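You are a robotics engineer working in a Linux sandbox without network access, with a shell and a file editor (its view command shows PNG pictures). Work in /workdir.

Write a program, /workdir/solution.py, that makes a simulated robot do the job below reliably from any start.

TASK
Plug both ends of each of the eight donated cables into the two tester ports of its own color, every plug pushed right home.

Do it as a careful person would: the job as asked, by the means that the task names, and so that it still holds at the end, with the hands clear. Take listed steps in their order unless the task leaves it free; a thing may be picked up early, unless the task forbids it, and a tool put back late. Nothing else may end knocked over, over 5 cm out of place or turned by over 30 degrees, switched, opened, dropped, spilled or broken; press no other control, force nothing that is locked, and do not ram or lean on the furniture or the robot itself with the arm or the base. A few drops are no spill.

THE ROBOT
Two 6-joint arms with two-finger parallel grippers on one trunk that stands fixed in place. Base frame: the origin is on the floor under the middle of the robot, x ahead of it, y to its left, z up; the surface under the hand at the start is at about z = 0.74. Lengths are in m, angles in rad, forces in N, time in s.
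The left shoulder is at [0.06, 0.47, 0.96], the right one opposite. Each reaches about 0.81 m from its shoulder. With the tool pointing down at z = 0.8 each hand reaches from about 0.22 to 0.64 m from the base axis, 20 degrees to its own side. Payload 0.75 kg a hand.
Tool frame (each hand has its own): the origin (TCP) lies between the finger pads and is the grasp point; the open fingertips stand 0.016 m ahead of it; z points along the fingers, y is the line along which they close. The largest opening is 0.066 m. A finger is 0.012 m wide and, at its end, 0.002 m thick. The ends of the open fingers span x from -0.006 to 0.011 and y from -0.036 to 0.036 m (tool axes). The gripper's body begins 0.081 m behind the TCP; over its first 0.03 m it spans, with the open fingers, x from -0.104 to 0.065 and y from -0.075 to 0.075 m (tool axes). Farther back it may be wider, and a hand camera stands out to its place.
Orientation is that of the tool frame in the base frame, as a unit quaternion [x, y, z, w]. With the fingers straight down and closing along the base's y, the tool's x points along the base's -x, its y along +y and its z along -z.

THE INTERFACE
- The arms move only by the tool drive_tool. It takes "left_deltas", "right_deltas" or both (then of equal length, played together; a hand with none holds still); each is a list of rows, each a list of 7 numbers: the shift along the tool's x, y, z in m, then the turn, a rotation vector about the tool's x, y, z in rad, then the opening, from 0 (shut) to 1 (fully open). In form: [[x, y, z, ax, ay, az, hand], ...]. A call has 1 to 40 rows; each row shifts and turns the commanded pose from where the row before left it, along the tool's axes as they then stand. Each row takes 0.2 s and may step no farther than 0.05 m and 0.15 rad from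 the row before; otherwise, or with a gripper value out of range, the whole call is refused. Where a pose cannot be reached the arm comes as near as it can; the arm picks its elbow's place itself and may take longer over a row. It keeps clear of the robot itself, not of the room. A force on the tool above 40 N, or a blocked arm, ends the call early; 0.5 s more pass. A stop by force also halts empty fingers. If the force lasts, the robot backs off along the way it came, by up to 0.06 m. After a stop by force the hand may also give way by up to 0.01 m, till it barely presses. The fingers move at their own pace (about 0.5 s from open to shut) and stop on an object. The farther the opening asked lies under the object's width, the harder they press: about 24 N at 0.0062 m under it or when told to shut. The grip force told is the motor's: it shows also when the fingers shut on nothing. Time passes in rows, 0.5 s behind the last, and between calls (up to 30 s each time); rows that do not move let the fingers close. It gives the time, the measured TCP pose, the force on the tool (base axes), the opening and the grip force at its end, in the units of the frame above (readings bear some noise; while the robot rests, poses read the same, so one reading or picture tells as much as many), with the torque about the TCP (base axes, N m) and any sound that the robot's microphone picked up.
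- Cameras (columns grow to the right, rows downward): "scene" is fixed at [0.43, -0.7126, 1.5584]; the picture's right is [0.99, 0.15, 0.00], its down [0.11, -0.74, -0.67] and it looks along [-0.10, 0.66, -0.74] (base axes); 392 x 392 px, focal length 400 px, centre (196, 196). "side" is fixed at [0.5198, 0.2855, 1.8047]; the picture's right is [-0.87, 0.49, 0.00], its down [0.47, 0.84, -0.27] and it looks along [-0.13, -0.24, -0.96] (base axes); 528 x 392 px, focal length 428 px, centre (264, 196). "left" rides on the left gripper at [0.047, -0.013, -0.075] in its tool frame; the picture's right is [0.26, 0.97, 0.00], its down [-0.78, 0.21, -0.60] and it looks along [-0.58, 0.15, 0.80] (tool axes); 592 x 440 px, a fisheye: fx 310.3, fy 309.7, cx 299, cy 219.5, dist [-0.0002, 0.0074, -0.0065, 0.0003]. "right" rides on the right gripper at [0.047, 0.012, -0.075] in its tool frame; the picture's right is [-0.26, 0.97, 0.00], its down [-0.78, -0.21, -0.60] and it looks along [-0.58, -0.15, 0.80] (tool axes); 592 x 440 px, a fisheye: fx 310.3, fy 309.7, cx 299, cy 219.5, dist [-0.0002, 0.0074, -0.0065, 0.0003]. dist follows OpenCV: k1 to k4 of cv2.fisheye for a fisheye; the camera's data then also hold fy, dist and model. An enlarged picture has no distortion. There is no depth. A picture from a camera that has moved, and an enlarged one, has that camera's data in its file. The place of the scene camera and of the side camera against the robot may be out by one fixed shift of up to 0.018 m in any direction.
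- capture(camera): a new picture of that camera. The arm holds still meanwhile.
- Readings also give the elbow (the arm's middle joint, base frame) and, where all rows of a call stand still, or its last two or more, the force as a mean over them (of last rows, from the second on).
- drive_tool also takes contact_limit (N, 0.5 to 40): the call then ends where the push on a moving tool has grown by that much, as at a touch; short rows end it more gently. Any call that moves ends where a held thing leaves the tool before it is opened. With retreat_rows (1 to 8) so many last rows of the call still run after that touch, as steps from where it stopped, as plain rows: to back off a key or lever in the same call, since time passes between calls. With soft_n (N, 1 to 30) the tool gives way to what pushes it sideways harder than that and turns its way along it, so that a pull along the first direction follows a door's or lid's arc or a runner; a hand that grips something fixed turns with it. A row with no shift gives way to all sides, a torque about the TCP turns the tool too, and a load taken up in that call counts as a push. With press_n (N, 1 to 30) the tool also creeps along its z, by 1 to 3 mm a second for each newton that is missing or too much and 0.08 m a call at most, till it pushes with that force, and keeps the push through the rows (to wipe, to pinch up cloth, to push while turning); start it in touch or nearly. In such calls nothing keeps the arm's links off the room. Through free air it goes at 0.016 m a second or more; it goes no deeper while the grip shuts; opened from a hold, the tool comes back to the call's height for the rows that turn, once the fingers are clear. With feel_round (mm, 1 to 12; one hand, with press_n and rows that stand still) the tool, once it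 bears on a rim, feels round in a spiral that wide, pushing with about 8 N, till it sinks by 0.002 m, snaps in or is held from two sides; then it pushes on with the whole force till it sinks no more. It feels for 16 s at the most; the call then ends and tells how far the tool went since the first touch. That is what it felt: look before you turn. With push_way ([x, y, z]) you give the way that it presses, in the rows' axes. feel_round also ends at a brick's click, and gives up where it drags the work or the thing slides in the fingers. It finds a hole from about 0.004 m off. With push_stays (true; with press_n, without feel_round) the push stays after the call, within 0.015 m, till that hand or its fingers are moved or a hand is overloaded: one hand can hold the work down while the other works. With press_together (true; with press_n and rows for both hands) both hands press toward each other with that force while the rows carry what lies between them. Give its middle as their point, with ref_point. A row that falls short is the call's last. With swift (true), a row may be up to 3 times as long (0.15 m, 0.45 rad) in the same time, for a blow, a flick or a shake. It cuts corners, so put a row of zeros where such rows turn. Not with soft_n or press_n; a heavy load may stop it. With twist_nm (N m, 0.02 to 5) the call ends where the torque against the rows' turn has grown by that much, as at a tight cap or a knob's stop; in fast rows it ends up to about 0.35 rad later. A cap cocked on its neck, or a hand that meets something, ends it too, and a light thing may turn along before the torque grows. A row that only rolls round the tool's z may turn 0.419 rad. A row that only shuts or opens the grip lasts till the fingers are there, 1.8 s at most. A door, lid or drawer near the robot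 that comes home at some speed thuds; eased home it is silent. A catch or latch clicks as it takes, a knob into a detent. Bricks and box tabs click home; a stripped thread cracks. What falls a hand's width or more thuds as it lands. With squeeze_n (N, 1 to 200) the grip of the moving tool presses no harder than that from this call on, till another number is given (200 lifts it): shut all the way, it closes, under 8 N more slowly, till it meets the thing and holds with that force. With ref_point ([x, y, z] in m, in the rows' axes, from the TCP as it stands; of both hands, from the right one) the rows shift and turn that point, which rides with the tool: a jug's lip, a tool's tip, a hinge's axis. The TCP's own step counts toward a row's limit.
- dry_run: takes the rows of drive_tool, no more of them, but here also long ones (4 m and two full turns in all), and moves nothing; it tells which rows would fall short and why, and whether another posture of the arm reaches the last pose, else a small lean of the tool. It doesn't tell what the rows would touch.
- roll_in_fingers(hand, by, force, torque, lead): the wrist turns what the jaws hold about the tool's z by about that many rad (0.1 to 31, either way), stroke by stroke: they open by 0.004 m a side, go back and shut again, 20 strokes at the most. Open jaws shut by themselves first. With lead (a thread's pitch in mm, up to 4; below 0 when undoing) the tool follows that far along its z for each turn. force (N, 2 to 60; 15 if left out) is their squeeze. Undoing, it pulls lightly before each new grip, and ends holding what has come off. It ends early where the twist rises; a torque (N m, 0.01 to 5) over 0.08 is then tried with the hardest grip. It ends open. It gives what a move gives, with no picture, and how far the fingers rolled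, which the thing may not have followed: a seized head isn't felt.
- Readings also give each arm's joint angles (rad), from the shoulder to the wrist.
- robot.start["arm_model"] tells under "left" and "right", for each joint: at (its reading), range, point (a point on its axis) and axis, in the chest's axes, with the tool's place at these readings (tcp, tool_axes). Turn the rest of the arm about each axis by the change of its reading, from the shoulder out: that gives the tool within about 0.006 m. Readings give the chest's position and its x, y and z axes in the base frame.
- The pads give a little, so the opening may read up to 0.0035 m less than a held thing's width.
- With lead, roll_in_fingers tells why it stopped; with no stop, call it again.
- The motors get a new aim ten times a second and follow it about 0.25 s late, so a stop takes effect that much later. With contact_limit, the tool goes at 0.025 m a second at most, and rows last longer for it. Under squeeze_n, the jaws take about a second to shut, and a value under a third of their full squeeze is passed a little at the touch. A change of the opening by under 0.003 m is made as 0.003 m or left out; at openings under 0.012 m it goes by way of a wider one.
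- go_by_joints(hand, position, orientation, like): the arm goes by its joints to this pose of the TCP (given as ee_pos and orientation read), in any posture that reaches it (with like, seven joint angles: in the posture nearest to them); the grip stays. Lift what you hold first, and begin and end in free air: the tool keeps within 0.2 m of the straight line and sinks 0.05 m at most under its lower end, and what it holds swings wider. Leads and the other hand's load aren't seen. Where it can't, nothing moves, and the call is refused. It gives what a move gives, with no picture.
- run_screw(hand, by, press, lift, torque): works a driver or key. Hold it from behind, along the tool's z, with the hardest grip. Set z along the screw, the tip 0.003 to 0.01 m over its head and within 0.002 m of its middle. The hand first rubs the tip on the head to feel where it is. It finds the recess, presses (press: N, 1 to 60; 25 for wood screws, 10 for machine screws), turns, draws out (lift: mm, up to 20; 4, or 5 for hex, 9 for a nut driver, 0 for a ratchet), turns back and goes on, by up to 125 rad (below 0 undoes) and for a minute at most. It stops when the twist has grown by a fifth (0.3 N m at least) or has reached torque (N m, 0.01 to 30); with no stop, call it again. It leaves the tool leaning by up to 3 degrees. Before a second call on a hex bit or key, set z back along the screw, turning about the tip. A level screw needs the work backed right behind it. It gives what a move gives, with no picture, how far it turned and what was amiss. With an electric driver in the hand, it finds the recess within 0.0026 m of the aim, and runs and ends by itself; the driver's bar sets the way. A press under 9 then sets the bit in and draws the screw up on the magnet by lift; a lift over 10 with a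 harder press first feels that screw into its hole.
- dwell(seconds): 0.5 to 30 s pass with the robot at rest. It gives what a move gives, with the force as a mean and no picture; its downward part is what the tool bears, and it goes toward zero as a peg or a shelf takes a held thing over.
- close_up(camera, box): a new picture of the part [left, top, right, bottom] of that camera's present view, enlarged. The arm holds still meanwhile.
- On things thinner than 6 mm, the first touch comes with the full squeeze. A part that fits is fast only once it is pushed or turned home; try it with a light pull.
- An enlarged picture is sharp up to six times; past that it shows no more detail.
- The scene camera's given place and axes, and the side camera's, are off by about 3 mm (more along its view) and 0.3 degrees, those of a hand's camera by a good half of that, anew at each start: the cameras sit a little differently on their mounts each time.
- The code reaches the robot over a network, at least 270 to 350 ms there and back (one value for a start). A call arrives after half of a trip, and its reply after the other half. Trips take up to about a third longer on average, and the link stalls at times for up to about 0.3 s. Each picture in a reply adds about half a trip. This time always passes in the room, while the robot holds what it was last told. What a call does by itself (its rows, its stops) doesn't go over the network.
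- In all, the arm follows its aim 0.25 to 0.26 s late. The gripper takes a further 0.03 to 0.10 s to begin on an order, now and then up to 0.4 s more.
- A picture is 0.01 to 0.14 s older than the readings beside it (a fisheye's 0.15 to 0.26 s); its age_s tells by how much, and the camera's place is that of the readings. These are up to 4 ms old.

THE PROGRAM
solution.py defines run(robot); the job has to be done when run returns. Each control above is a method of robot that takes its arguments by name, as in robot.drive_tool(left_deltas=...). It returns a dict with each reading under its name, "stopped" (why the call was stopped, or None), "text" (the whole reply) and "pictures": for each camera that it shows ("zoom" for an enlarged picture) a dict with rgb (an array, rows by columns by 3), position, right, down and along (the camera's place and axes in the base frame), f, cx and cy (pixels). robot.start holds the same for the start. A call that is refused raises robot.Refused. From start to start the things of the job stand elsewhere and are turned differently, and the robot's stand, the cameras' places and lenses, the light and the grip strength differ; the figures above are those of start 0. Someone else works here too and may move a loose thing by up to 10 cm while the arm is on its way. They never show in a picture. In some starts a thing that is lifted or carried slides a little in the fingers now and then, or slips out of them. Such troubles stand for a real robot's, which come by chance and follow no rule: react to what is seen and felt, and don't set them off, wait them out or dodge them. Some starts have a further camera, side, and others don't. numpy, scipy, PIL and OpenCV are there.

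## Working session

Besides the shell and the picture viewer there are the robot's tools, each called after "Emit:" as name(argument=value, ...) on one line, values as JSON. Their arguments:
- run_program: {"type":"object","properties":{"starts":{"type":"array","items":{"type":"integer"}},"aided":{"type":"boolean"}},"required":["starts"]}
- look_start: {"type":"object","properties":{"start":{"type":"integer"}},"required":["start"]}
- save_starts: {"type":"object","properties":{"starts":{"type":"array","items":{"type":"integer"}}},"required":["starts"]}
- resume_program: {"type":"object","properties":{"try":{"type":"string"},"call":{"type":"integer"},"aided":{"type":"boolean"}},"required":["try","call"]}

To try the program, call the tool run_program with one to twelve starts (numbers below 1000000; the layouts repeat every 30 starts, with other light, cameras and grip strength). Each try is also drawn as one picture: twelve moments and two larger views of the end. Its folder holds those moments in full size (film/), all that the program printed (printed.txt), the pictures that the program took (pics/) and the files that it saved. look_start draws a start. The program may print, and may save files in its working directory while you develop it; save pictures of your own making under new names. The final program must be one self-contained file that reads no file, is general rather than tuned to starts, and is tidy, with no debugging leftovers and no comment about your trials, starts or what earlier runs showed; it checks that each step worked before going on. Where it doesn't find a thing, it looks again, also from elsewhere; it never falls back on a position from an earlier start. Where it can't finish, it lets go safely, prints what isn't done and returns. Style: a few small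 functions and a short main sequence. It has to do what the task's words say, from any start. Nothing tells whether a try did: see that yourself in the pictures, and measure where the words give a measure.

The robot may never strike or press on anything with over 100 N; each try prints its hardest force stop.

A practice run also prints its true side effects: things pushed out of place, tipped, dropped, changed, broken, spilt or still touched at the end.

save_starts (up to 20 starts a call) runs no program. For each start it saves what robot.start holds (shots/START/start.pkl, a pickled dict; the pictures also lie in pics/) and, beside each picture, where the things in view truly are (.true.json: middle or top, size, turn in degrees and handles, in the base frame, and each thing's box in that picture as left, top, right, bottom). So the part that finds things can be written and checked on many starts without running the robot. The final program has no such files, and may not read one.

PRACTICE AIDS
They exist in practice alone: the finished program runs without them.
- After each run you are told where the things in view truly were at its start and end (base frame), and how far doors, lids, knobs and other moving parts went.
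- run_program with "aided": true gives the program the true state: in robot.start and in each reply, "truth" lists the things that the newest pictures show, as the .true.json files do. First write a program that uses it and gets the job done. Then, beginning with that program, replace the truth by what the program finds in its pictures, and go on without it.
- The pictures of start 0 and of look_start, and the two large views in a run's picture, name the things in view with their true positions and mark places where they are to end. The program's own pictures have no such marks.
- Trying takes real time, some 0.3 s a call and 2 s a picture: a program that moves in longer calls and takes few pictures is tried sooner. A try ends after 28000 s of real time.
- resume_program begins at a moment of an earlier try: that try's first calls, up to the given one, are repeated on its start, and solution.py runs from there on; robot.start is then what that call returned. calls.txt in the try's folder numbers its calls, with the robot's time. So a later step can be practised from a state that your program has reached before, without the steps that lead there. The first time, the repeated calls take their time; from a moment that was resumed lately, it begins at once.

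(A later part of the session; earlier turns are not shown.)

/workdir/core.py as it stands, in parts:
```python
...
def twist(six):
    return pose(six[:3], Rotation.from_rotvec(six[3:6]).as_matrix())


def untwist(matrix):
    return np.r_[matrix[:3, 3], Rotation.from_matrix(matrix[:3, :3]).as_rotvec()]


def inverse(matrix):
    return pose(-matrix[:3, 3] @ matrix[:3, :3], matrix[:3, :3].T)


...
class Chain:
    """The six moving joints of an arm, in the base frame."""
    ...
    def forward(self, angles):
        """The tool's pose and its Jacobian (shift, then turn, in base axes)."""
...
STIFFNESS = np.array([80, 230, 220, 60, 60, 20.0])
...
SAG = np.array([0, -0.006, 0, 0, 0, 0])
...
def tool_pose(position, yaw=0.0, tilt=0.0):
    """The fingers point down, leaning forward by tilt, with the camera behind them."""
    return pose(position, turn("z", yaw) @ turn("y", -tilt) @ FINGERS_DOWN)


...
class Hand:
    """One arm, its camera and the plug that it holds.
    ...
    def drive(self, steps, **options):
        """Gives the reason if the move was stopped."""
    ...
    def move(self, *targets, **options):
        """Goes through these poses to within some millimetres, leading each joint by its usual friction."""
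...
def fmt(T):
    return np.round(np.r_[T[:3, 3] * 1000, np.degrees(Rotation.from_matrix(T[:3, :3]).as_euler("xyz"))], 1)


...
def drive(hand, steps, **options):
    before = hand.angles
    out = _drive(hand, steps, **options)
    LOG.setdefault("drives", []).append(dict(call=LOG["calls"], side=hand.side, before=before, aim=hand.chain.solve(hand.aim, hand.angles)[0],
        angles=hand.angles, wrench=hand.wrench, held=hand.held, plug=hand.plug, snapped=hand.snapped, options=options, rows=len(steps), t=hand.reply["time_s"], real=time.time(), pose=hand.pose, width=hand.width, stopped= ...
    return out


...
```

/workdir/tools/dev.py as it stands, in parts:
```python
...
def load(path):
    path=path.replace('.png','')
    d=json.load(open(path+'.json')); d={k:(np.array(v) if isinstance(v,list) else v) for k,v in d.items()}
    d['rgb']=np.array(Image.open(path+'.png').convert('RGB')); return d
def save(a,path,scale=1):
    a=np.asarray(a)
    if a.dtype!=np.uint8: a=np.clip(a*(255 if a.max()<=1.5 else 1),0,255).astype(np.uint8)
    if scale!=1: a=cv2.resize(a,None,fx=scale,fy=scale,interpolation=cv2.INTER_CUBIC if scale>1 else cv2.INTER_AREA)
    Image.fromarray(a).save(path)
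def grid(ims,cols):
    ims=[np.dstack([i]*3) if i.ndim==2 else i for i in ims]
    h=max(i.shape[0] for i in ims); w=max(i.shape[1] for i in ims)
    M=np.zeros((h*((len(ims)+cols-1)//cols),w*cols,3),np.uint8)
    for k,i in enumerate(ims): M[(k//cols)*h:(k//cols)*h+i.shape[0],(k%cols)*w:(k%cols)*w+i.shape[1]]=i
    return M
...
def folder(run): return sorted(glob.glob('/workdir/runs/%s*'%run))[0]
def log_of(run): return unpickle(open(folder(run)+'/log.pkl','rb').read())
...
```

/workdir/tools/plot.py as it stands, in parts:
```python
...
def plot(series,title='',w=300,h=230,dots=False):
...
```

View /workdir/v/a.png

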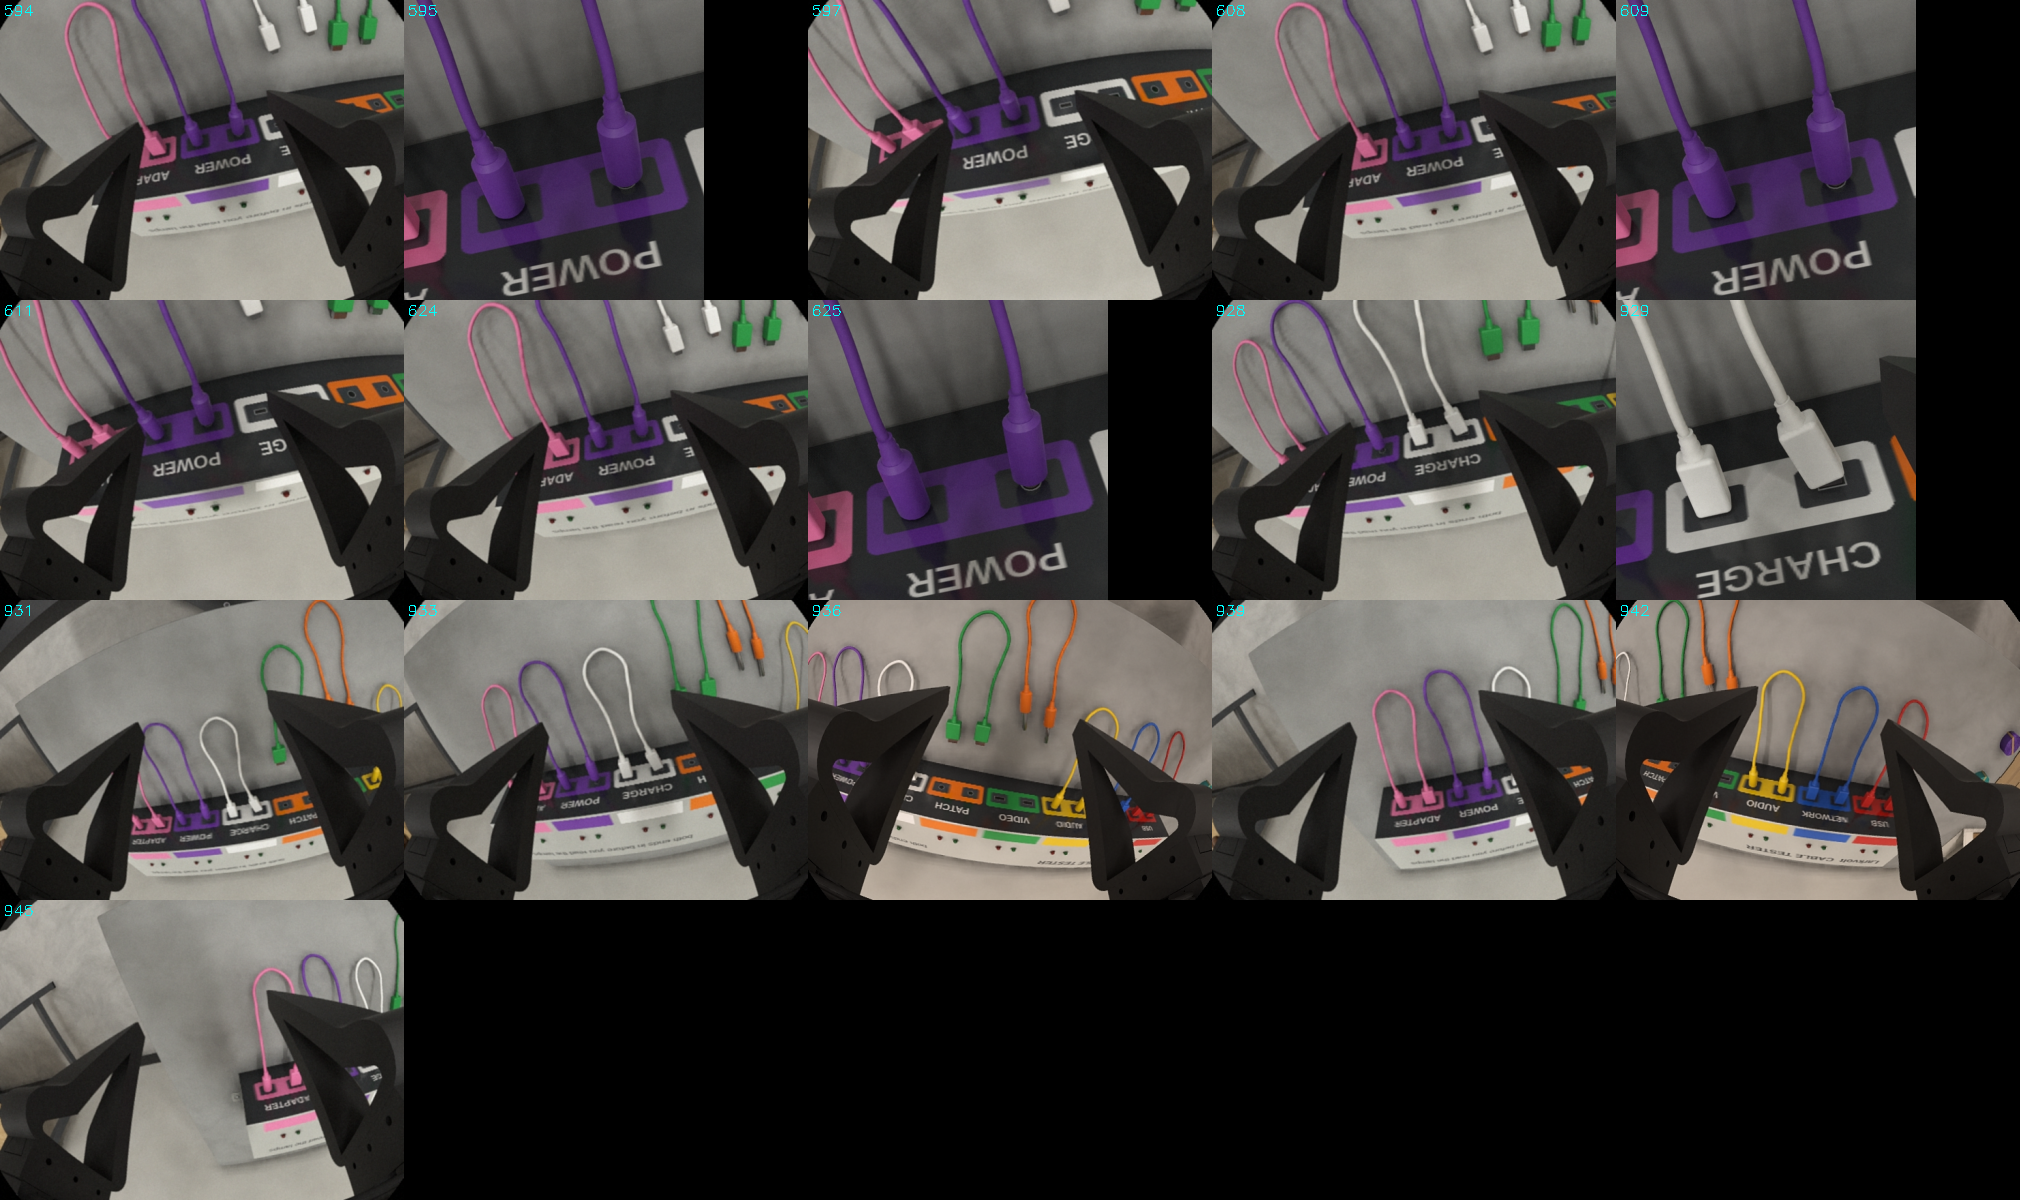

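```bash
cd /workdir && cat > tools/drives.py <<'E'
"""usage: drives.py run lo hi"""
import sys; sys.path[:0]=['/workdir','/workdir/tools']
from dev import *
from core import *
def chains(run):
    import re
    s=int(re.search(r'start(\d+)',folder(run)).group(1))
    st=pickle.load(open('/workdir/shots/%d/start.pkl'%(s%30),'rb'))
    return {k:Chain(st,k) for k in ('left','right')}
def sensed(ch,d): return SAG-d['wrench']@ch[d['side']].forward(d['angles'])[1]/STIFFNESS
if __name__=='__main__':
    np.set_printoptions(precision=1,suppress=True,linewidth=220)
    L=log_of(sys.argv[1]); ch=chains(sys.argv[1])
    for d in L['drives']:
        if int(sys.argv[2])<=d['call']<=int(sys.argv[3]):
            print(d['call'],d['side'][0],d['rows'],'S' if 'soft_n' in d['options'] else 'F' if 'press_n' in d['options'] else '-',fmt(d['pose']),'q',np.round(d['angles'],2).tolist(),'lag',np.round(1000*(d['aim']-d['angles'])).astype(int),'sensed',np.round(1000*sensed(ch,d)).astype(int),'F',np.round(d['wrench'][:3]),'w%.1f'%(1000*d['width']),(d['stopped'] or '')[:50])
E
python3 tools/drives.py 021_start2 590 607; python3 - <<'E'
import sys; sys.path[:0]=['/workdir','/workdir/tools']
from drives import *
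for run in ('021_start2','021_start0','021_start5'):
    L=log_of(run); ch=chains(run)
    for side in ('left','right'):
        D=[d for d in L['drives'] if d['side']==side and not d['stopped'] and d['call']<800]
        lag=np.array([d['aim']-d['angles'] for d in D]); s=np.array([sensed(ch,d) for d in D])
        e=1000*(s-lag); print(run,side,len(D),'median',np.median(e,0).round(1),'mad',np.median(abs(e-np.median(e,0)),0).round(1),'p95',np.percentile(abs(e),95,axis=0).round(1),'slope',[round(np.polyfit(lag[:,j],s[:,j],1)[0],2) for j in range(6)])
E
```

```text
590 r 13 S [ -16.3 -202.1   65.8  179.8   29.3  179.2] q [0.65, 0.67, 1.52, -0.5, 0.63, 1.1] lag [ -3 -13  15  -7 -12  -3] sensed [ 12 -17 -15  -3 -23   4] F [-5. -5. -3.] w11.5 
591 r 3 - [ -16.4 -202.1   66.   179.9   29.2  179.1] q [0.65, 0.67, 1.52, -0.5, 0.64, 1.1] lag [ -3 -13  17  -9 -17  -3] sensed [ 13 -10 -12  -3 -24  -4] F [-6. -6.  0.] w20.5 
592 r 4 - [ -32.5 -196.6  110.3 -180.    28.8  178.5] q [0.68, 0.57, 1.53, -0.45, 0.73, 1.07] lag [ -6 -33  25   0 -15 -17] sensed [ -2 -11   9   2  26  -3] F [ 8.  6. -4.] w20.5 
593 r 5 - [-100.8 -220.1  139.7  179.7   14.7  179.4] q [0.67, 0.39, 1.66, -0.15, 0.92, 0.82] lag [-13 -27  23  -2  -4 -17] sensed [-8 -8  9 -3 27 -5] F [ 6.  6. -3.] w65.9 
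596 r 4 - [ -72.  -196.1  108.8 -179.9   30.  -180. ] q [0.74, 0.48, 1.7, -0.55, 0.67, 1.21] lag [ -6  -8  31  -5 -16  -2] sensed [3 3 7 5 3 1] F [1. 0. 4.] w65.9 
598 r 4 - [ -54.5 -195.4   87.9  179.5   29.6  179.2] q [0.71, 0.56, 1.65, -0.54, 0.64, 1.2] lag [-10 -17  27 -24 -17   8] sensed [ 11  -8 -12  -5 -26  -7] F [-6. -6.  1.] w18.2 
599 r 4 S [ -49.5 -195.4   78.4  179.8   29.9  179.9] q [0.71, 0.59, 1.64, -0.56, 0.62, 1.2] lag [-12 -15  21 -14 -12   8] sensed [  6  -7 -11  -4 -24   0] F [-6. -5.  2.] w18.2 
600 r 6 S [ -52.2 -202.    80.9  180.    30.1  179.8] q [0.7, 0.57, 1.67, -0.58, 0.61, 1.22] lag [-14 -15  21  -8 -13  -3] sensed [ 11  -7 -12  -3 -27   1] F [-6. -6.  2.] w18.2 
601 r 5 S [ -42.5 -202.5   65.1 -179.9   30.1  179.7] q [0.69, 0.62, 1.64, -0.59, 0.59, 1.22] lag [-16 -15  22  -3 -18 -12] sensed [  9  -4 -10  -4 -24  -5] F [-6. -6.  3.] w18.2 
602 r 3 - [ -42.2 -202.3   65.   179.9   30.1  179.7] q [0.69, 0.62, 1.64, -0.59, 0.59, 1.22] lag [-15 -16  23  -5 -16 -11] sensed [  1  -7 -14  -7 -26  -3] F [-9. -6.  2.] w5.1 
603 r 4 S [ -41.6 -200.4   60.9 -179.6   29.3  179.2] q [0.69, 0.64, 1.61, -0.57, 0.61, 1.21] lag [-12  -8  10  -8 -21 -13] sensed [  6   0 -20  -9 -48  -6] F [-16. -11.   8.] w5.1 
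604 r 3 S [ -41.6 -200.3   60.8 -179.6   29.3  179.1] q [0.69, 0.64, 1.61, -0.57, 0.61, 1.21] lag [ -5 -25  26 -15 -27  -6] sensed [  1  -2  -2  -3 -12  -8] F [-3. -1.  3.] w5.1 
605 r 3 - [ -41.6 -197.1   61.6 -180.    29.5  179.6] q [0.69, 0.64, 1.61, -0.57, 0.6, 1.21] lag [ -8 -25  27 -15 -18   0] sensed [  7 -11  -9  -5 -16  -6] F [-4. -4. -0.] w18.2 
606 r 4 - [ -53.2 -192.4  104.2 -179.9   29.4  178.7] q [0.72, 0.54, 1.61, -0.51, 0.7, 1.17] lag [  0 -44  38   2 -13 -18] sensed [ -8 -13   6  -1  23  -3] F [ 6.  6. -5.] w18.2 
607 r 4 - [ -99.9 -219.7  137.   179.8   14.5  179.5] q [0.67, 0.4, 1.65, -0.14, 0.91, 0.82] lag [-11 -36  28  -4  -4 -13] sensed [-8 -8 11 -2 30 -3] F [ 6.  6. -2.] w65.9 
021_start2 left 285 median [ -0.1  -2.    0.1   2.9 -26.8  -1.9] mad [ 4.   4.9  7.1 11.9 11.3 10. ] p95 [11.7 16.2 16.5 31.7 49.7 27.5] slope [np.float64(0.86), np.float64(0.26), np.float64(0.63), np.float64(0.12), np.float64(1.27), np.float64(0.05)]
021_start2 right 340 median [  7.4  -1.2 -19.8   8.8 -10.9  -4.6] mad [ 6.   9.5 12.7  5.3 10.5  6.8] p95 [20.6 26.5 46.7 20.6 36.9 19.5] slope [np.float64(0.65), np.float64(0.09), np.float64(0.22), np.float64(0.32), np.float64(0.75), np.float64(0.12)]
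021_start0 left 386 median [  7.9  -8.1   2.6  -4.1 -23.1  -2.3] mad [ 5.7  5.3  8.   8.9 12.4  5.3] p95 [20.  22.7 18.8 35.3 52.2 23.3] slope [np.float64(0.78), np.float64(-0.04), np.float64(0.46), np.float64(0.12), np.float64(0.15), np.float64(0.02)]
021_start0 right 230 median [  3.9 -10.    5.9   0.9 -24.    3.6] mad [ 3.1  4.4  6.3  6.9 11.3  8.9] p95 [11.8 19.2 31.8 33.7 47.7 32.2] slope [np.float64(0.7), np.float64(0.22), np.float64(0.44), np.float64(0.07), np.float64(0.74), np.float64(-0.0)]
021_start5 left 315 median [  7.3  -5.2  -2.4   6.6 -12.   -1.1] mad [ 4.6  5.1  3.5  6.4 12.2  5.9] p95 [16.7 16.9 14.9 28.5 36.2 27.2] slope [np.float64(0.6), np.float64(0.05), np.float64(0.13), np.float64(0.01), np.float64(0.01), np.float64(-0.0)]
021_start5 right 305 median [ -1.1 -17.9   6.6  11.  -21.1 -15.5] mad [7.7 6.2 6.1 6.  7.3 9.6] p95 [17.7 29.6 20.8 27.8 39.  38. ] slope [np.float64(0.31), np.float64(0.19), np.float64(0.47), np.float64(0.22), np.float64(1.7), np.float64(0.06)]
```

```bash
cd /workdir && python3 - <<'E'
import sys; sys.path[:0]=['/workdir','/workdir/tools']
from drives import *
import matplotlib
E
cat tools/plot.py
```

```text
import numpy as np, cv2
COL=[(220,0,0),(0,150,0),(0,0,230),(200,120,0),(160,0,160),(0,160,160),(0,0,0),(120,120,120)]
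def plot(series,title='',w=300,h=230,dots=False):
    im=np.full((h,w,3),255,np.uint8)
    X=np.concatenate([np.asarray(s[0],float) for s in series]);Y=np.concatenate([np.asarray(s[1],float) for s in series])
    x0,x1,y0,y1=X.min(),X.max()+1e-9,Y.min(),Y.max()+1e-9
    f=lambda x,y:np.c_[45+(np.asarray(x)-x0)/(x1-x0)*(w-55),h-18-(np.asarray(y)-y0)/(y1-y0)*(h-38)].round().astype(np.int32)
    if y0<0<y1: cv2.polylines(im,[f([x0,x1],[0,0])],False,(200,200,200))
    for i,s in enumerate(series):
        p=f(*s)
        if not dots: cv2.polylines(im,[p],False,COL[i%8],1,cv2.LINE_AA)
        for a in p: cv2.circle(im,tuple(map(int,a)),1,COL[i%8],-1)
    T=lambda t,p:cv2.putText(im,t,p,0,0.38,(0,0,0),1,cv2.LINE_AA)
    T(title,(50,12));T('%.3g'%y1,(0,24));T('%.3g'%y0,(0,h-18));T('%.3g'%x0,(40,h-4));T('%.3g'%x1,(w-45,h-4))
    return imTraceback (most recent call last):
  File "<stdin>", line 3, in <module>
ModuleNotFoundError: No module named 'matplotlib'
```

```bash
cd /workdir && cat > tools/t_drift.py <<'E'
import sys; sys.path[:0]=['/workdir','/workdir/tools']
from drives import *
from plot import plot
ims=[]
for run,side in [a.split(':') for a in sys.argv[1:]]:
    L=log_of(run); ch=chains(run)
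    D=[d for d in L['drives'] if d['side']==side and 'press_n' not in d['options']]
    c=np.array([d['call'] for d in D]); soft=np.array(['soft_n' in d['options'] for d in D])
    e=np.array([untwist(inverse(ch[side].forward(d['angles']+SAG)[0])@ch[side].forward(d['aim'])[0]) for d in D])
    lag=1000*np.array([d['aim']-d['angles'] for d in D]); s=1000*np.array([sensed(ch,d) for d in D])
    for j in range(6): ims.append(plot([(c[~soft],lag[~soft,j].clip(-60,60)),(c[soft],lag[soft,j].clip(-60,60)),(c,s[:,j].clip(-60,60))],'%s %s j%d'%(run[-2:],side,j),320,230,True))
save(grid(ims,6),'v/a.png')
E
python3 tools/t_drift.py 021_start2:right 021_start2:left 021_start0:left 021_start8:left
```

```text
(no output)
```

View /workdir/v/a.png

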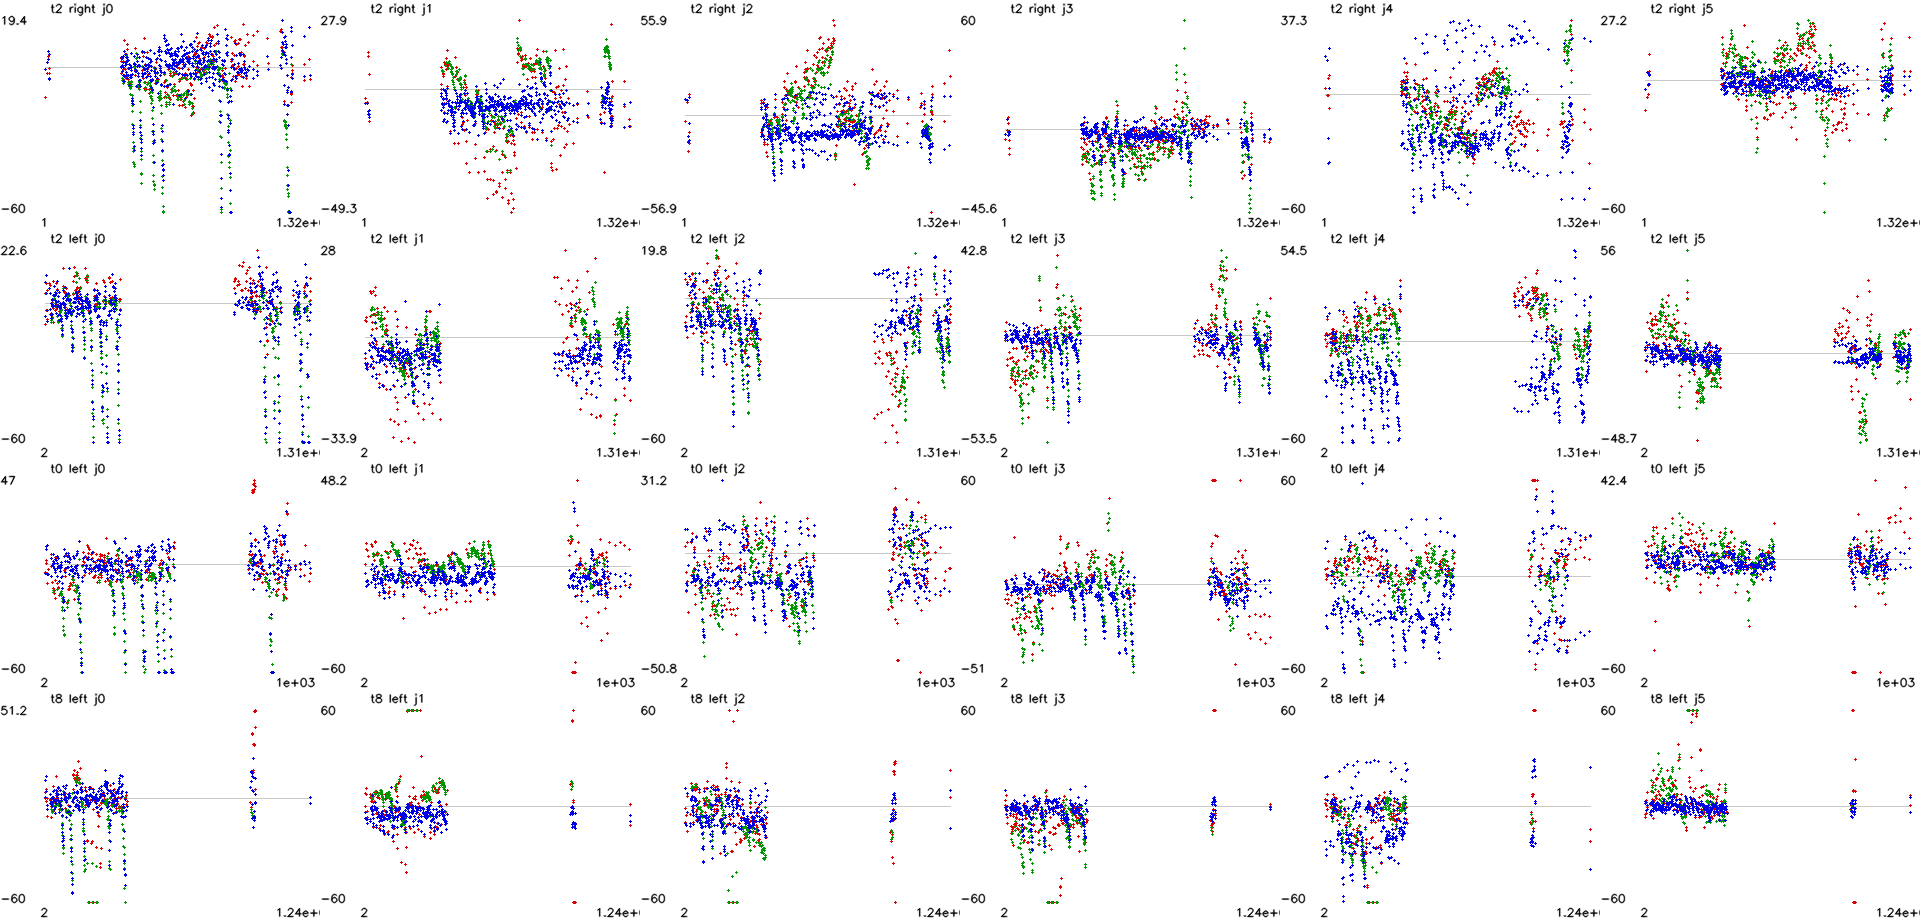

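```bash
cd /workdir && cat runs/020_start2/solution.py; head -c 1500 runs/021_start2/calls.txt; cat > solution.py <<'E'
import sys; sys.path[:0]=['/workdir']
from core import *
def run(robot):
    h=Hand(robot,'left')
    h.move(tool_pose([-0.15,0.25,0.15],0,0.3))
    Z=[np.zeros(6)]
    def cycle(name,step,n,rest,**o):
        step=np.array(step,float); back=untwist(inverse(twist(step))); out=[]
        for k in range(11):
            h.drive([step]*n+Z*rest,**o); h.drive([back]*n+Z*rest,**o)
            if k==0: ref=h.read
            else: out.append(1000*untwist(inverse(ref)@h.read))
        print(name); print(np.round(np.array(out).T,1))
    cycle('plain shift',[0.02,0.01,-0.005,0,0,0],4,1)
    cycle('plain turn',[0,0,0,0.03,0.03,0.08],4,1)
    cycle('plain both',[0.02,0.01,-0.005,0.03,0.03,0.08],4,1)
    cycle('soft rest',[0.006,0.002,-0.003,0.003,0.003,0.003],3,1,soft_n=30)
    cycle('soft no rest',[0.006,0.002,-0.003,0.003,0.003,0.003],3,0,soft_n=30)
    cycle('plain small',[0.006,0.002,-0.003,0.003,0.003,0.003],3,1)
    print(h.reply['text']); print(h.reply.keys())
E
```

```text
import sys; sys.path[:0]=['/workdir']
from core import *
np.set_printoptions(precision=1,suppress=True,linewidth=200,formatter={'float':lambda v:'%5.1f'%v})
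def run(robot):
    b=Bench(robot); L,R=b.hands; b.use(R); h=R
    h.move(tool_pose([-0.2,-0.2,0.15],0,0.3)); h.look()
    for y,tilt in ((-0.11,0.7),(-0.3,0.35)):
      T=lambda d: tool_pose([-0.12+d,y,0.09],0,tilt)
      q=lambda d: h.angles_for(T(d))
      h.move(T(-0.02)); signs=np.sign(q(0.003)-q(0)); print('dq/mm',(q(0.001)-q(0))*1000,'q',q(0)*10)
      lead=SAG+FRICTION*signs
      def say(tag,d): print(tag,(h.pose[:3,3]-T(d)[:3,3])*1000,1000*(h.angles-q(d)),'%.1f'%h.reply['time_s'])
      for name,opt in (('plain',{}),('soft',dict(soft_n=30))):
        for k in (1,2.5):
          for d in (0,0,0,0.005):
            h.command(q(d)+lead-k*RUN_UP*signs,q(d)+lead,stride=0.01,**opt); say(name+' runup%.1f'%k,d)
        for i in range(1,7):
            d=0.005+0.0015*i; h.command(q(d)+lead,stride=0.01,**opt); say(name+' step    ',d)
        h.command(q(d)+lead,rest=3,**opt); say(name+' rest    ',d)
1 5.3 s drive_tool
2 7.9 s drive_tool
3 8.2 s capture
4 10.7 s drive_tool
5 11.0 s capture
6 13.4 s drive_tool
7 13.7 s capture
8 16.3 s drive_tool
9 16.6 s capture
10 19.4 s drive_tool
11 19.7 s capture
12 22.5 s drive_tool
13 24.3 s drive_tool
14 24.6 s capture
15 26.9 s drive_tool
16 27.2 s capture
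17 29.6 s drive_tool
18 29.9 s capture
19 32.6 s drive_tool
20 32.9 s capture
21 35.7 s drive_tool
22 36.0 s capture
23 40.5 s drive_tool
24 42.3 s drive_tool
25 42.6 s capture
26 45.5 s drive_tool
27 45.8 s capture
28 49.1 s drive_tool
29 49.4 s capture
30 50.1 s close_up
31 52.2 s drive_tool
32 53.8 s drive_tool
33 55.6 s drive_tool
34 57.4 s drive_tool
35 59.2 s drive_tool
36 60.8 s drive_tool
37 64.0 s drive_tool
38 65.6 s drive_tool
39 67.6 s drive_tool
40 69.4 s drive_tool
41 69.7 s capture
42 72.7 s drive_tool
43 73.0 s capture
44 76.5 s drive_tool
45 76.8 s capture
46 77.4 s close_up
47 79.5 s drive_tool
48 81.6 s drive_tool
49 83.8 s drive_tool
50 85.6 s drive_tool
51 87.2 s drive_tool
52 89.6 s drive_tool
53 91.0 s drive_tool
54 93.0 s drive_tool
55 95.0 s drive_tool
56 95.3 s capture
57 98.2 s drive_tool
58 98.5 s capture
59 101.6 s drive_tool
60 101.9 s capture
61 102.6 s close_up
62 104.5 s drive_tool
63 106.1 s drive_tool
64 107.9 s drive_tool
65 109.7 s drive_tool
66 111.5 s drive_tool
67 113.1 s drive_tool
68 113.4 s close_up
69 116.5 s drive_tool
70 116.8 s capture
71 117.3 s close_up
72 118.9 s drive_tool
73 119.2 s capture
74 121.0 s drive_tool
75 122.8 s driv
```

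Emit:
run_program(starts=[2])

```text
start 2: the program ran to its end; ended at 224 s after 133 calls; force stops 0; side effects: none; picture: runs/022_start2/film.png
truly, at the start (base frame, m): red cable middle [0.394, 0.255, 0.743]; red plug middle [0.497, 0.263, 0.745], turned -98.0 degrees; red plug middle [0.484, 0.219, 0.745], turned -98.0 degrees; blue cable middle [0.322, 0.341, 0.743]; blue plug middle [0.417, 0.365, 0.747], turned -89.0 degrees; blue plug middle [0.423, 0.32, 0.747], turned -89.0 degrees; yellow cable middle [0.357, 0.163, 0.743]; yellow plug middle [0.458, 0.18, 0.746], turned -93.0 degrees; yellow plug middle [0.45, 0.136, 0.746], turned -93.0 degrees; green cable middle [0.368, -0.016, 0.743]; green plug middle [0.463, 0.007, 0.746], turned -90.0 degrees; green plug middle [0.468, -0.038, 0.746], turned -90.0 degrees; orange cable middle [0.313, 0.058, 0.743]; orange plug middle [0.424, 0.094, 0.747], turned -78.0 degrees; orange plug middle [0.411, 0.056, 0.747], turned -76.0 degrees; white cable middle [0.366, -0.118, 0.743]
truly, at the end (base frame, m): red cable middle [0.394, 0.255, 0.743]; red plug middle [0.497, 0.263, 0.745], turned -98.0 degrees; red plug middle [0.484, 0.219, 0.745], turned -98.0 degrees; blue cable middle [0.322, 0.341, 0.743]; blue plug middle [0.417, 0.365, 0.747], turned -89.0 degrees; blue plug middle [0.423, 0.32, 0.747], turned -89.0 degrees; yellow cable middle [0.357, 0.163, 0.743]; yellow plug middle [0.458, 0.18, 0.746], turned -93.0 degrees; yellow plug middle [0.45, 0.136, 0.746], turned -93.0 degrees; green cable middle [0.368, -0.016, 0.743]; green plug middle [0.463, 0.007, 0.746], turned -90.0 degrees; green plug middle [0.468, -0.038, 0.746], turned -90.0 degrees; orange cable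 middle [0.313, 0.058, 0.743]; orange plug middle [0.424, 0.094, 0.747], turned -78.0 degrees; orange plug middle [0.411, 0.056, 0.747], turned -76.0 degrees; white cable middle [0.366, -0.118, 0.743]
ain both
[[-3.4 -2.9 -2.5 -3.3  0.  -2.  -3.4 -2.2 -0.6 -4.5]
 [-1.3  1.2  0.2  0.1 -2.8  0.4 -0.7  0.4 -0.6 -1.6]
 [-1.4 -2.3 -1.3 -0.9 -1.5 -1.3 -0.4 -0.3  0.4  1.5]
 [ 2.5  4.2  2.5  0.3  3.7  6.2  5.9  0.3  6.2 -0. ]
 [ 0.1  0.1  0.1  0.  -0.   2.1  0.1 -3.9  2.1  2. ]
 [ 3.7  1.4  3.7  2.  -2.5  1.1 -0.8  2.1  1.1 -0. ]]
soft rest
[[-0.7 -0.7 -0.6 -0.2  0.3  0.   0.2  0.3  0.4 -0. ]
 [ 0.2  0.3  0.3 -0.5 -0.3  0.1 -0.2 -0.2 -0.7 -0.5]
 [-0.1 -0.6 -0.5 -0.2  0.3  0.1 -0.1  0.  -0.1 -0.2]
 [ 1.7 -2.5 -2.8 -3.4 -0.6 -4.2 -3.4 -0.3 -2.3  0. ]
 [ 1.9 -0.1 -0.2 -1.9 -0.1 -4.  -1.9 -0.  -0.1 -2. ]
 [-2.3 -3.7 -5.7  4.6 -4.  -1.3  4.6 -2.  -1.7  0. ]]
soft no rest
[[ 0.6 -0.8  0.7  0.7 -0.  -0.1 -0.2 -0.4  0.2 -0.7]
 [ 0.   0.7 -0.2 -0.4 -0.5 -0.6 -0.9 -0.4 -1.1 -0.2]
 [ 0.4 -0.1  0.2  0.1  0.3  0.3 -0.1  0.3  0.4  0.1]
 [-2.3 -4.5  1.4  3.7  3.1  1.4  1.7 -0.6 -0.  -4.2]
 [ 1.9 -0.1  1.9  2.   3.8  1.9  3.9  3.9  2.  -0.1]
 [-1.7 -3.4 -4.3 -2.6 -6.6 -4.3 -2.3 -4.  -0.  -1.4]]
plain small
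[[ 0.3  0.9  1.7  0.8  0.7  1.3  1.9  1.1  0.6  0.1]
 [-0.6 -1.3 -1.7 -1.9 -1.  -1.8 -2.1 -2.2 -0.3 -2. ]
 [ 0.5  0.   0.8  0.4 -0.2  0.4  0.5  1.2  1.8  0.6]
 [-2.   2.6  2.3 -3.1 -1.7  0.6  1.1 -2.8 -3.4 -1.2]
 [-0.  -3.9 -1.9 -5.8 -2.  -1.9 -1.8 -3.8 -5.9  0.1]
 [ 0.3  3.8  1.8  6.6  2.3  4.   8.   8.6  4.6  6.2]]
time_s: 224.0
left_ee_pos: [0.3873, 0.2739, 0.8839]
left_orientation: [-0.005, 0.99, -0.022, 0.137]
left_force: [-5.2, 2.6, 1.2]
left_torque: [0.06, 0.09, -0.04]
left_width: 0.0659
left_grasp_force: 0.0
left_joint angles: [0.6, 0.098, 0.0, 2.101, -0.183, 0.698, 0.737]
left_elbow: [0.133, 0.42, 1.2529]
right_ee_pos: [0.3234, -0.1412, 1.0475]
right_orientation: [-0.003, 1.0, -0.01, -0.006]
right_force: [0.0, -0.6, -0.2]
right_torque: [-0.02, 0.02, -0.01]
right_width: 0.0659
right_grasp_force: 0.0
right_joint angles: [0.897, 0.227, 0.0, 1.316, -0.002, 1.62, 0.89]
right_elbow: [0.139, -0.3719, 1.2389]
left joints allow a turn about the tool's z of: [3.665, -2.269]
chest position: [0.0, 0.0001, 0.9599]
chest axes: [[1.0, 0.0, 0.0], [0.0, 1.0, 0.0], [0.0, 0.0, 1.0]]
dict_keys(['stopped', 'text', 'time_s', 'left_ee_pos', 'left_orientation', 'left_force', 'left_torque', 'left_width', 'left_grasp_force', 'left_joint angles', 'left_elbow', 'right_ee_pos', 'right_orientation', 'right_force', 'right_torque', 'right_width', 'right_grasp_force', 'right_joint angles', 'right_elbow', "left joints allow a turn about the tool's z of", 'chest position', 'chest axes', 'pictures'])
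```

```bash
cd /workdir && head -22 runs/022_start2/printed.txt
```

```text
plain shift
[[-1.1 -2.5 -0.1 -2.4 -3.1 -2.  -2.2 -1.6 -0.6 -1.2]
 [-1.9 -0.9 -1.1  1.  -1.2 -2.6 -0.6 -0.   1.3 -1.9]
 [ 1.8  2.8 -0.5  2.1 -0.4  1.1  0.   0.8  1.5  0.2]
 [ 0.   0.   0.   0.   0.   0.   0.  -0.3  0.3  0. ]
 [ 0.   0.   0.   0.   0.   0.   0.  -0.   0.   0. ]
 [ 0.   0.   0.   0.   0.   0.   0.  -2.   2.   0. ]]
plain turn
[[-0.2 -0.3 -1.4 -1.  -0.5  0.9 -0.7  0.5  0.1 -0.1]
 [ 0.3  1.3 -0.3  0.3 -0.4  1.4 -0.2  0.1 -0.7 -0.4]
 [-0.7 -0.4  0.3 -0.8  0.2  0.2 -0.1 -0.3 -0.1 -0.5]
 [-1.7 -1.8 -0.3 -4.5 -2.1 -2.5 -1.7 -0.5 -0.3 -4.2]
 [ 2.   2.3  1.9 -2.1  4.2 -2.1  0.  -2.1 -0.  -2.1]
 [ 2.2  2.2 -2.  -3.4  0.2 -3.6  2.3 -3.9 -2.  -1.4]]
plain both
[[-3.4 -2.9 -2.5 -3.3  0.  -2.  -3.4 -2.2 -0.6 -4.5]
 [-1.3  1.2  0.2  0.1 -2.8  0.4 -0.7  0.4 -0.6 -1.6]
 [-1.4 -2.3 -1.3 -0.9 -1.5 -1.3 -0.4 -0.3  0.4  1.5]
 [ 2.5  4.2  2.5  0.3  3.7  6.2  5.9  0.3  6.2 -0. ]
 [ 0.1  0.1  0.1  0.  -0.   2.1  0.1 -3.9  2.1  2. ]
 [ 3.7  1.4  3.7  2.  -2.5  1.1 -0.8  2.1  1.1 -0. ]]
soft rest
```

```bash
cd /workdir && cat > tools/t_k.py <<'E'
import sys; sys.path[:0]=['/workdir','/workdir/tools']
from drives import *
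from plot import plot
ims=[]
for run,side in [a.split(':') for a in sys.argv[1:]]:
    L=log_of(run); ch=chains(run)
    D=[d for d in L['drives'] if d['side']==side and d['call']<730]
    lag=1000*np.array([d['aim']-d['angles'] for d in D]); tau=-np.array([d['wrench']@ch[side].forward(d['angles'])[1] for d in D])
    soft=np.array(['soft_n' in d['options'] for d in D])[1:]
    dl,dt=np.diff(lag,axis=0),np.diff(tau,axis=0); ok=(abs(dl)<80).all(1)
    for j in range(6): ims.append(plot([(dt[ok&~soft,j],dl[ok&~soft,j]),(dt[ok&soft,j],dl[ok&soft,j])],'%s %s j%d K=%.0f'%(run[-2:],side,j,1000/np.polyfit(dt[ok,j],dl[ok,j],1)[0]),320,260,True))
save(grid(ims,6),'v/a.png')
E
python3 tools/t_k.py 021_start2:right 021_start2:left 021_start0:left 021_start5:left
```

```text
(no output)
```

View /workdir/v/a.png

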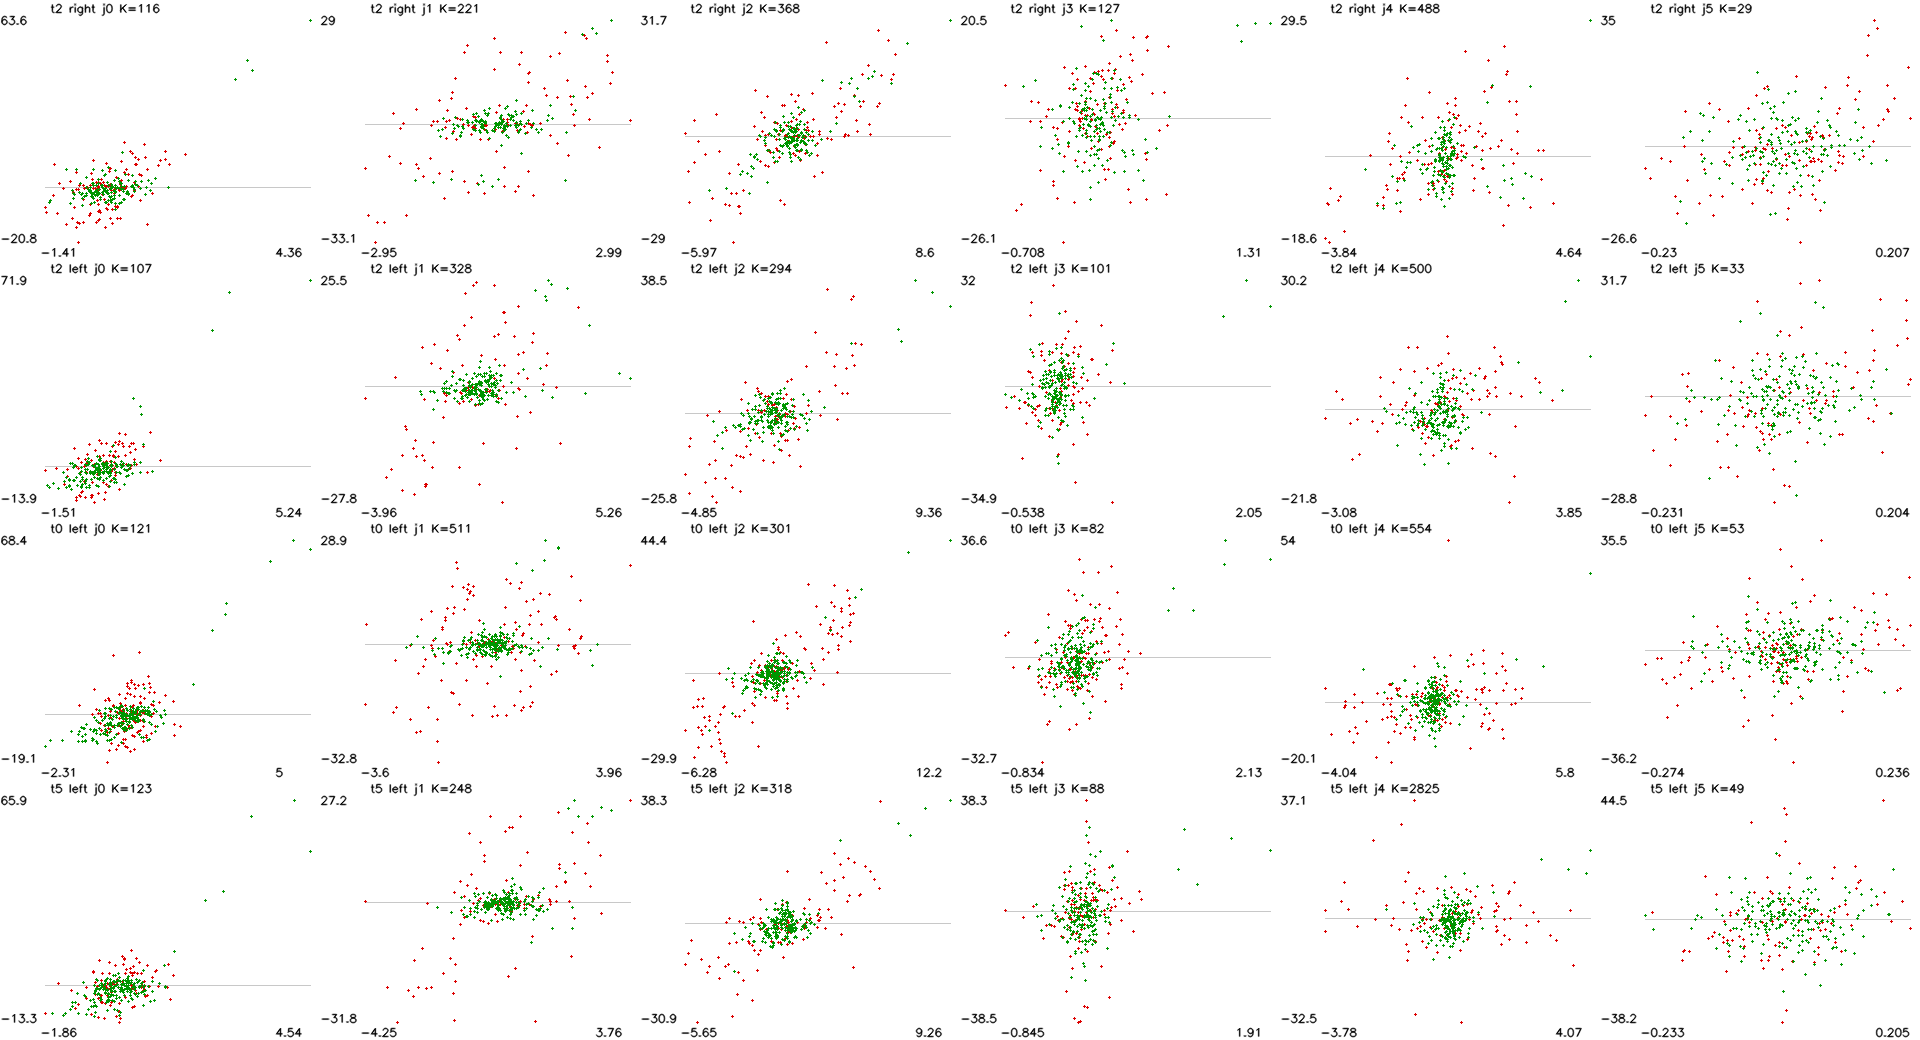

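```bash
cd /workdir && python3 - <<'E'
import sys; sys.path[:0]=['/workdir','/workdir/tools']
from drives import *
np.set_printoptions(precision=1,suppress=True,linewidth=220)
run='021_start2'; L=log_of(run); ch=chains(run); c=ch['right']
for d in L['drives']:
    if d['side']=='right' and 370<d['call']<850 and d['pose'][2,3]>0.125:
        a=c.forward(d['aim'])[0]; r=c.forward(d['angles'])[0]
        print(d['call'],d['rows'],fmt(d['pose'])[:3],'aim-read',1000*(a[:3,3]-r[:3,3]),1000*Rotation.from_matrix(a[:3,:3]@r[:3,:3].T).as_rotvec())
E
```

```text
376 6 [-249.2 -278.   188.5] aim-read [-3.3 -2.9 -3.1] [-14.7  10.5   2.7]
378 6 [-150.5 -280.5  190.6] aim-read [ 3.1 -0.3 -0.9] [-4.2 -1.9  1.5]
391 6 [-249.8 -282.5  192.5] aim-read [0.3 5.9 6.1] [13.  -9.3  6.5]
393 6 [-150.5 -280.9  189.5] aim-read [3.1 0.1 0.2] [-8.1  1.2 -0.4]
406 6 [-249.9 -282.1  194.4] aim-read [1.2 4.5 4.2] [ 3.2 -7.1  0.2]
408 6 [-152.9 -281.1  189.4] aim-read [5.3 0.6 0.3] [-5.   0.3 -2.8]
446 11 [-250.5 -280.5  191.2] aim-read [-3.6  0.   2.5] [-5.2  5.6 -5.4]
448 6 [-149.5 -281.   189.1] aim-read [ 2.4 -0.4  0.5] [-5.5 -2.3  1.2]
484 5 [-101.6 -314.2  142.6] aim-read [-0.6 -2.5  2.6] [-5.  -7.6  4.6]
487 9 [-250.7 -225.1  191. ] aim-read [-0.7  2.4  6.9] [11.9 -7.   3.3]
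489 6 [-148.1 -223.5  191.4] aim-read [ 0.8 -2.3 -1.9] [-2.6  1.1  1.7]
502 6 [-249.  -222.2  191. ] aim-read [-2.4 -5.7  3.4] [ 3.2  5.8 -2.6]
504 6 [-149.6 -224.   189.1] aim-read [ 1.9 -1.3  0.4] [-0.1 -2.5  8.4]
546 11 [-249.6 -221.9  191.7] aim-read [-4.4 -3.7  2.7] [ 4.7  2.2 -0.9]
548 6 [-147.  -220.3  189.4] aim-read [-0.5 -5.1  0. ] [-1.4 -4.9 -1.2]
593 5 [-100.8 -220.1  139.7] aim-read [-0.1 -7.9  6.2] [ 0.3 -8.1  5.9]
607 4 [ -99.9 -219.7  137. ] aim-read [-1.  -8.2  8.8] [  2.  -12.1   3.9]
623 4 [-101.7 -220.4  138.5] aim-read [ 0.7 -7.5  7.4] [-1.6 -4.   1.5]
637 4 [ -98.8 -219.6  135.2] aim-read [-2.1 -8.4 10.7] [  6.4 -10.5  -1.8]
652 4 [ -98.6 -219.4  136.8] aim-read [-2.3 -8.6  9.1] [  6.  -10.7   0.3]
667 4 [ -98.1 -216.4  141.4] aim-read [ -2.8 -11.5   4.4] [ 2.7 -7.1 -2.4]
682 4 [ -99.8 -216.9  140.2] aim-read [ -1.2 -11.1   5.6] [-2.2 -6.9  3.2]
696 4 [ -99.4 -217.1  139. ] aim-read [ -1.6 -10.8   6.9] [ 2.2 -4.9 -2.2]
710 4 [ -95.9 -218.5  138.1] aim-read [-5.1 -9.5  7.7] [ 4.  -7.4 -0.1]
725 4 [ -98.5 -215.2  139. ] aim-read [ -2.4 -12.7   6.9] [ 4.  -3.4 -0.2]
737 4 [ -97.1 -214.4  141.2] aim-read [ -3.9 -13.6   4.6] [-0.3 -9.3 -0.8]
751 4 [ -98.9 -225.6  146.1] aim-read [-1.9 -2.5 -0.2] [-3.1  0.9 -9. ]
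764 4 [ -98.9 -226.4  145.2] aim-read [-2.  -1.7  0.7] [ -7.1  -1.  -11.5]
777 4 [ -99.4 -226.3  144.3] aim-read [3.  1.6 6.8] [ 10.6 -14.8  -6.5]
790 4 [ -97.5 -223.2  143.9] aim-read [ 1.2 -1.1  7.6] [ 5.4 -9.3 -7.2]
803 4 [ -96.8 -223.5  144.3] aim-read [ 0.6 -0.9  7.2] [ 9.5 -9.7 -8.6]
816 4 [ -96.7 -225.3  144.7] aim-read [0.4 0.8 6.6] [ 2.7 -7.1 -5.3]
829 4 [ -96.6 -226.2  142.2] aim-read [0.4 1.8 9.3] [  7.1 -15.3  -9.1]
841 10 [-247.3 -142.1  192.4] aim-read [-3.8 10.6  8.6] [ 11.9   5.1 -10.5]
843 6 [-145.1 -138.5  191.2] aim-read [-2.8  3.3 -1.9] [-3.3 12.3 -7.9]
```

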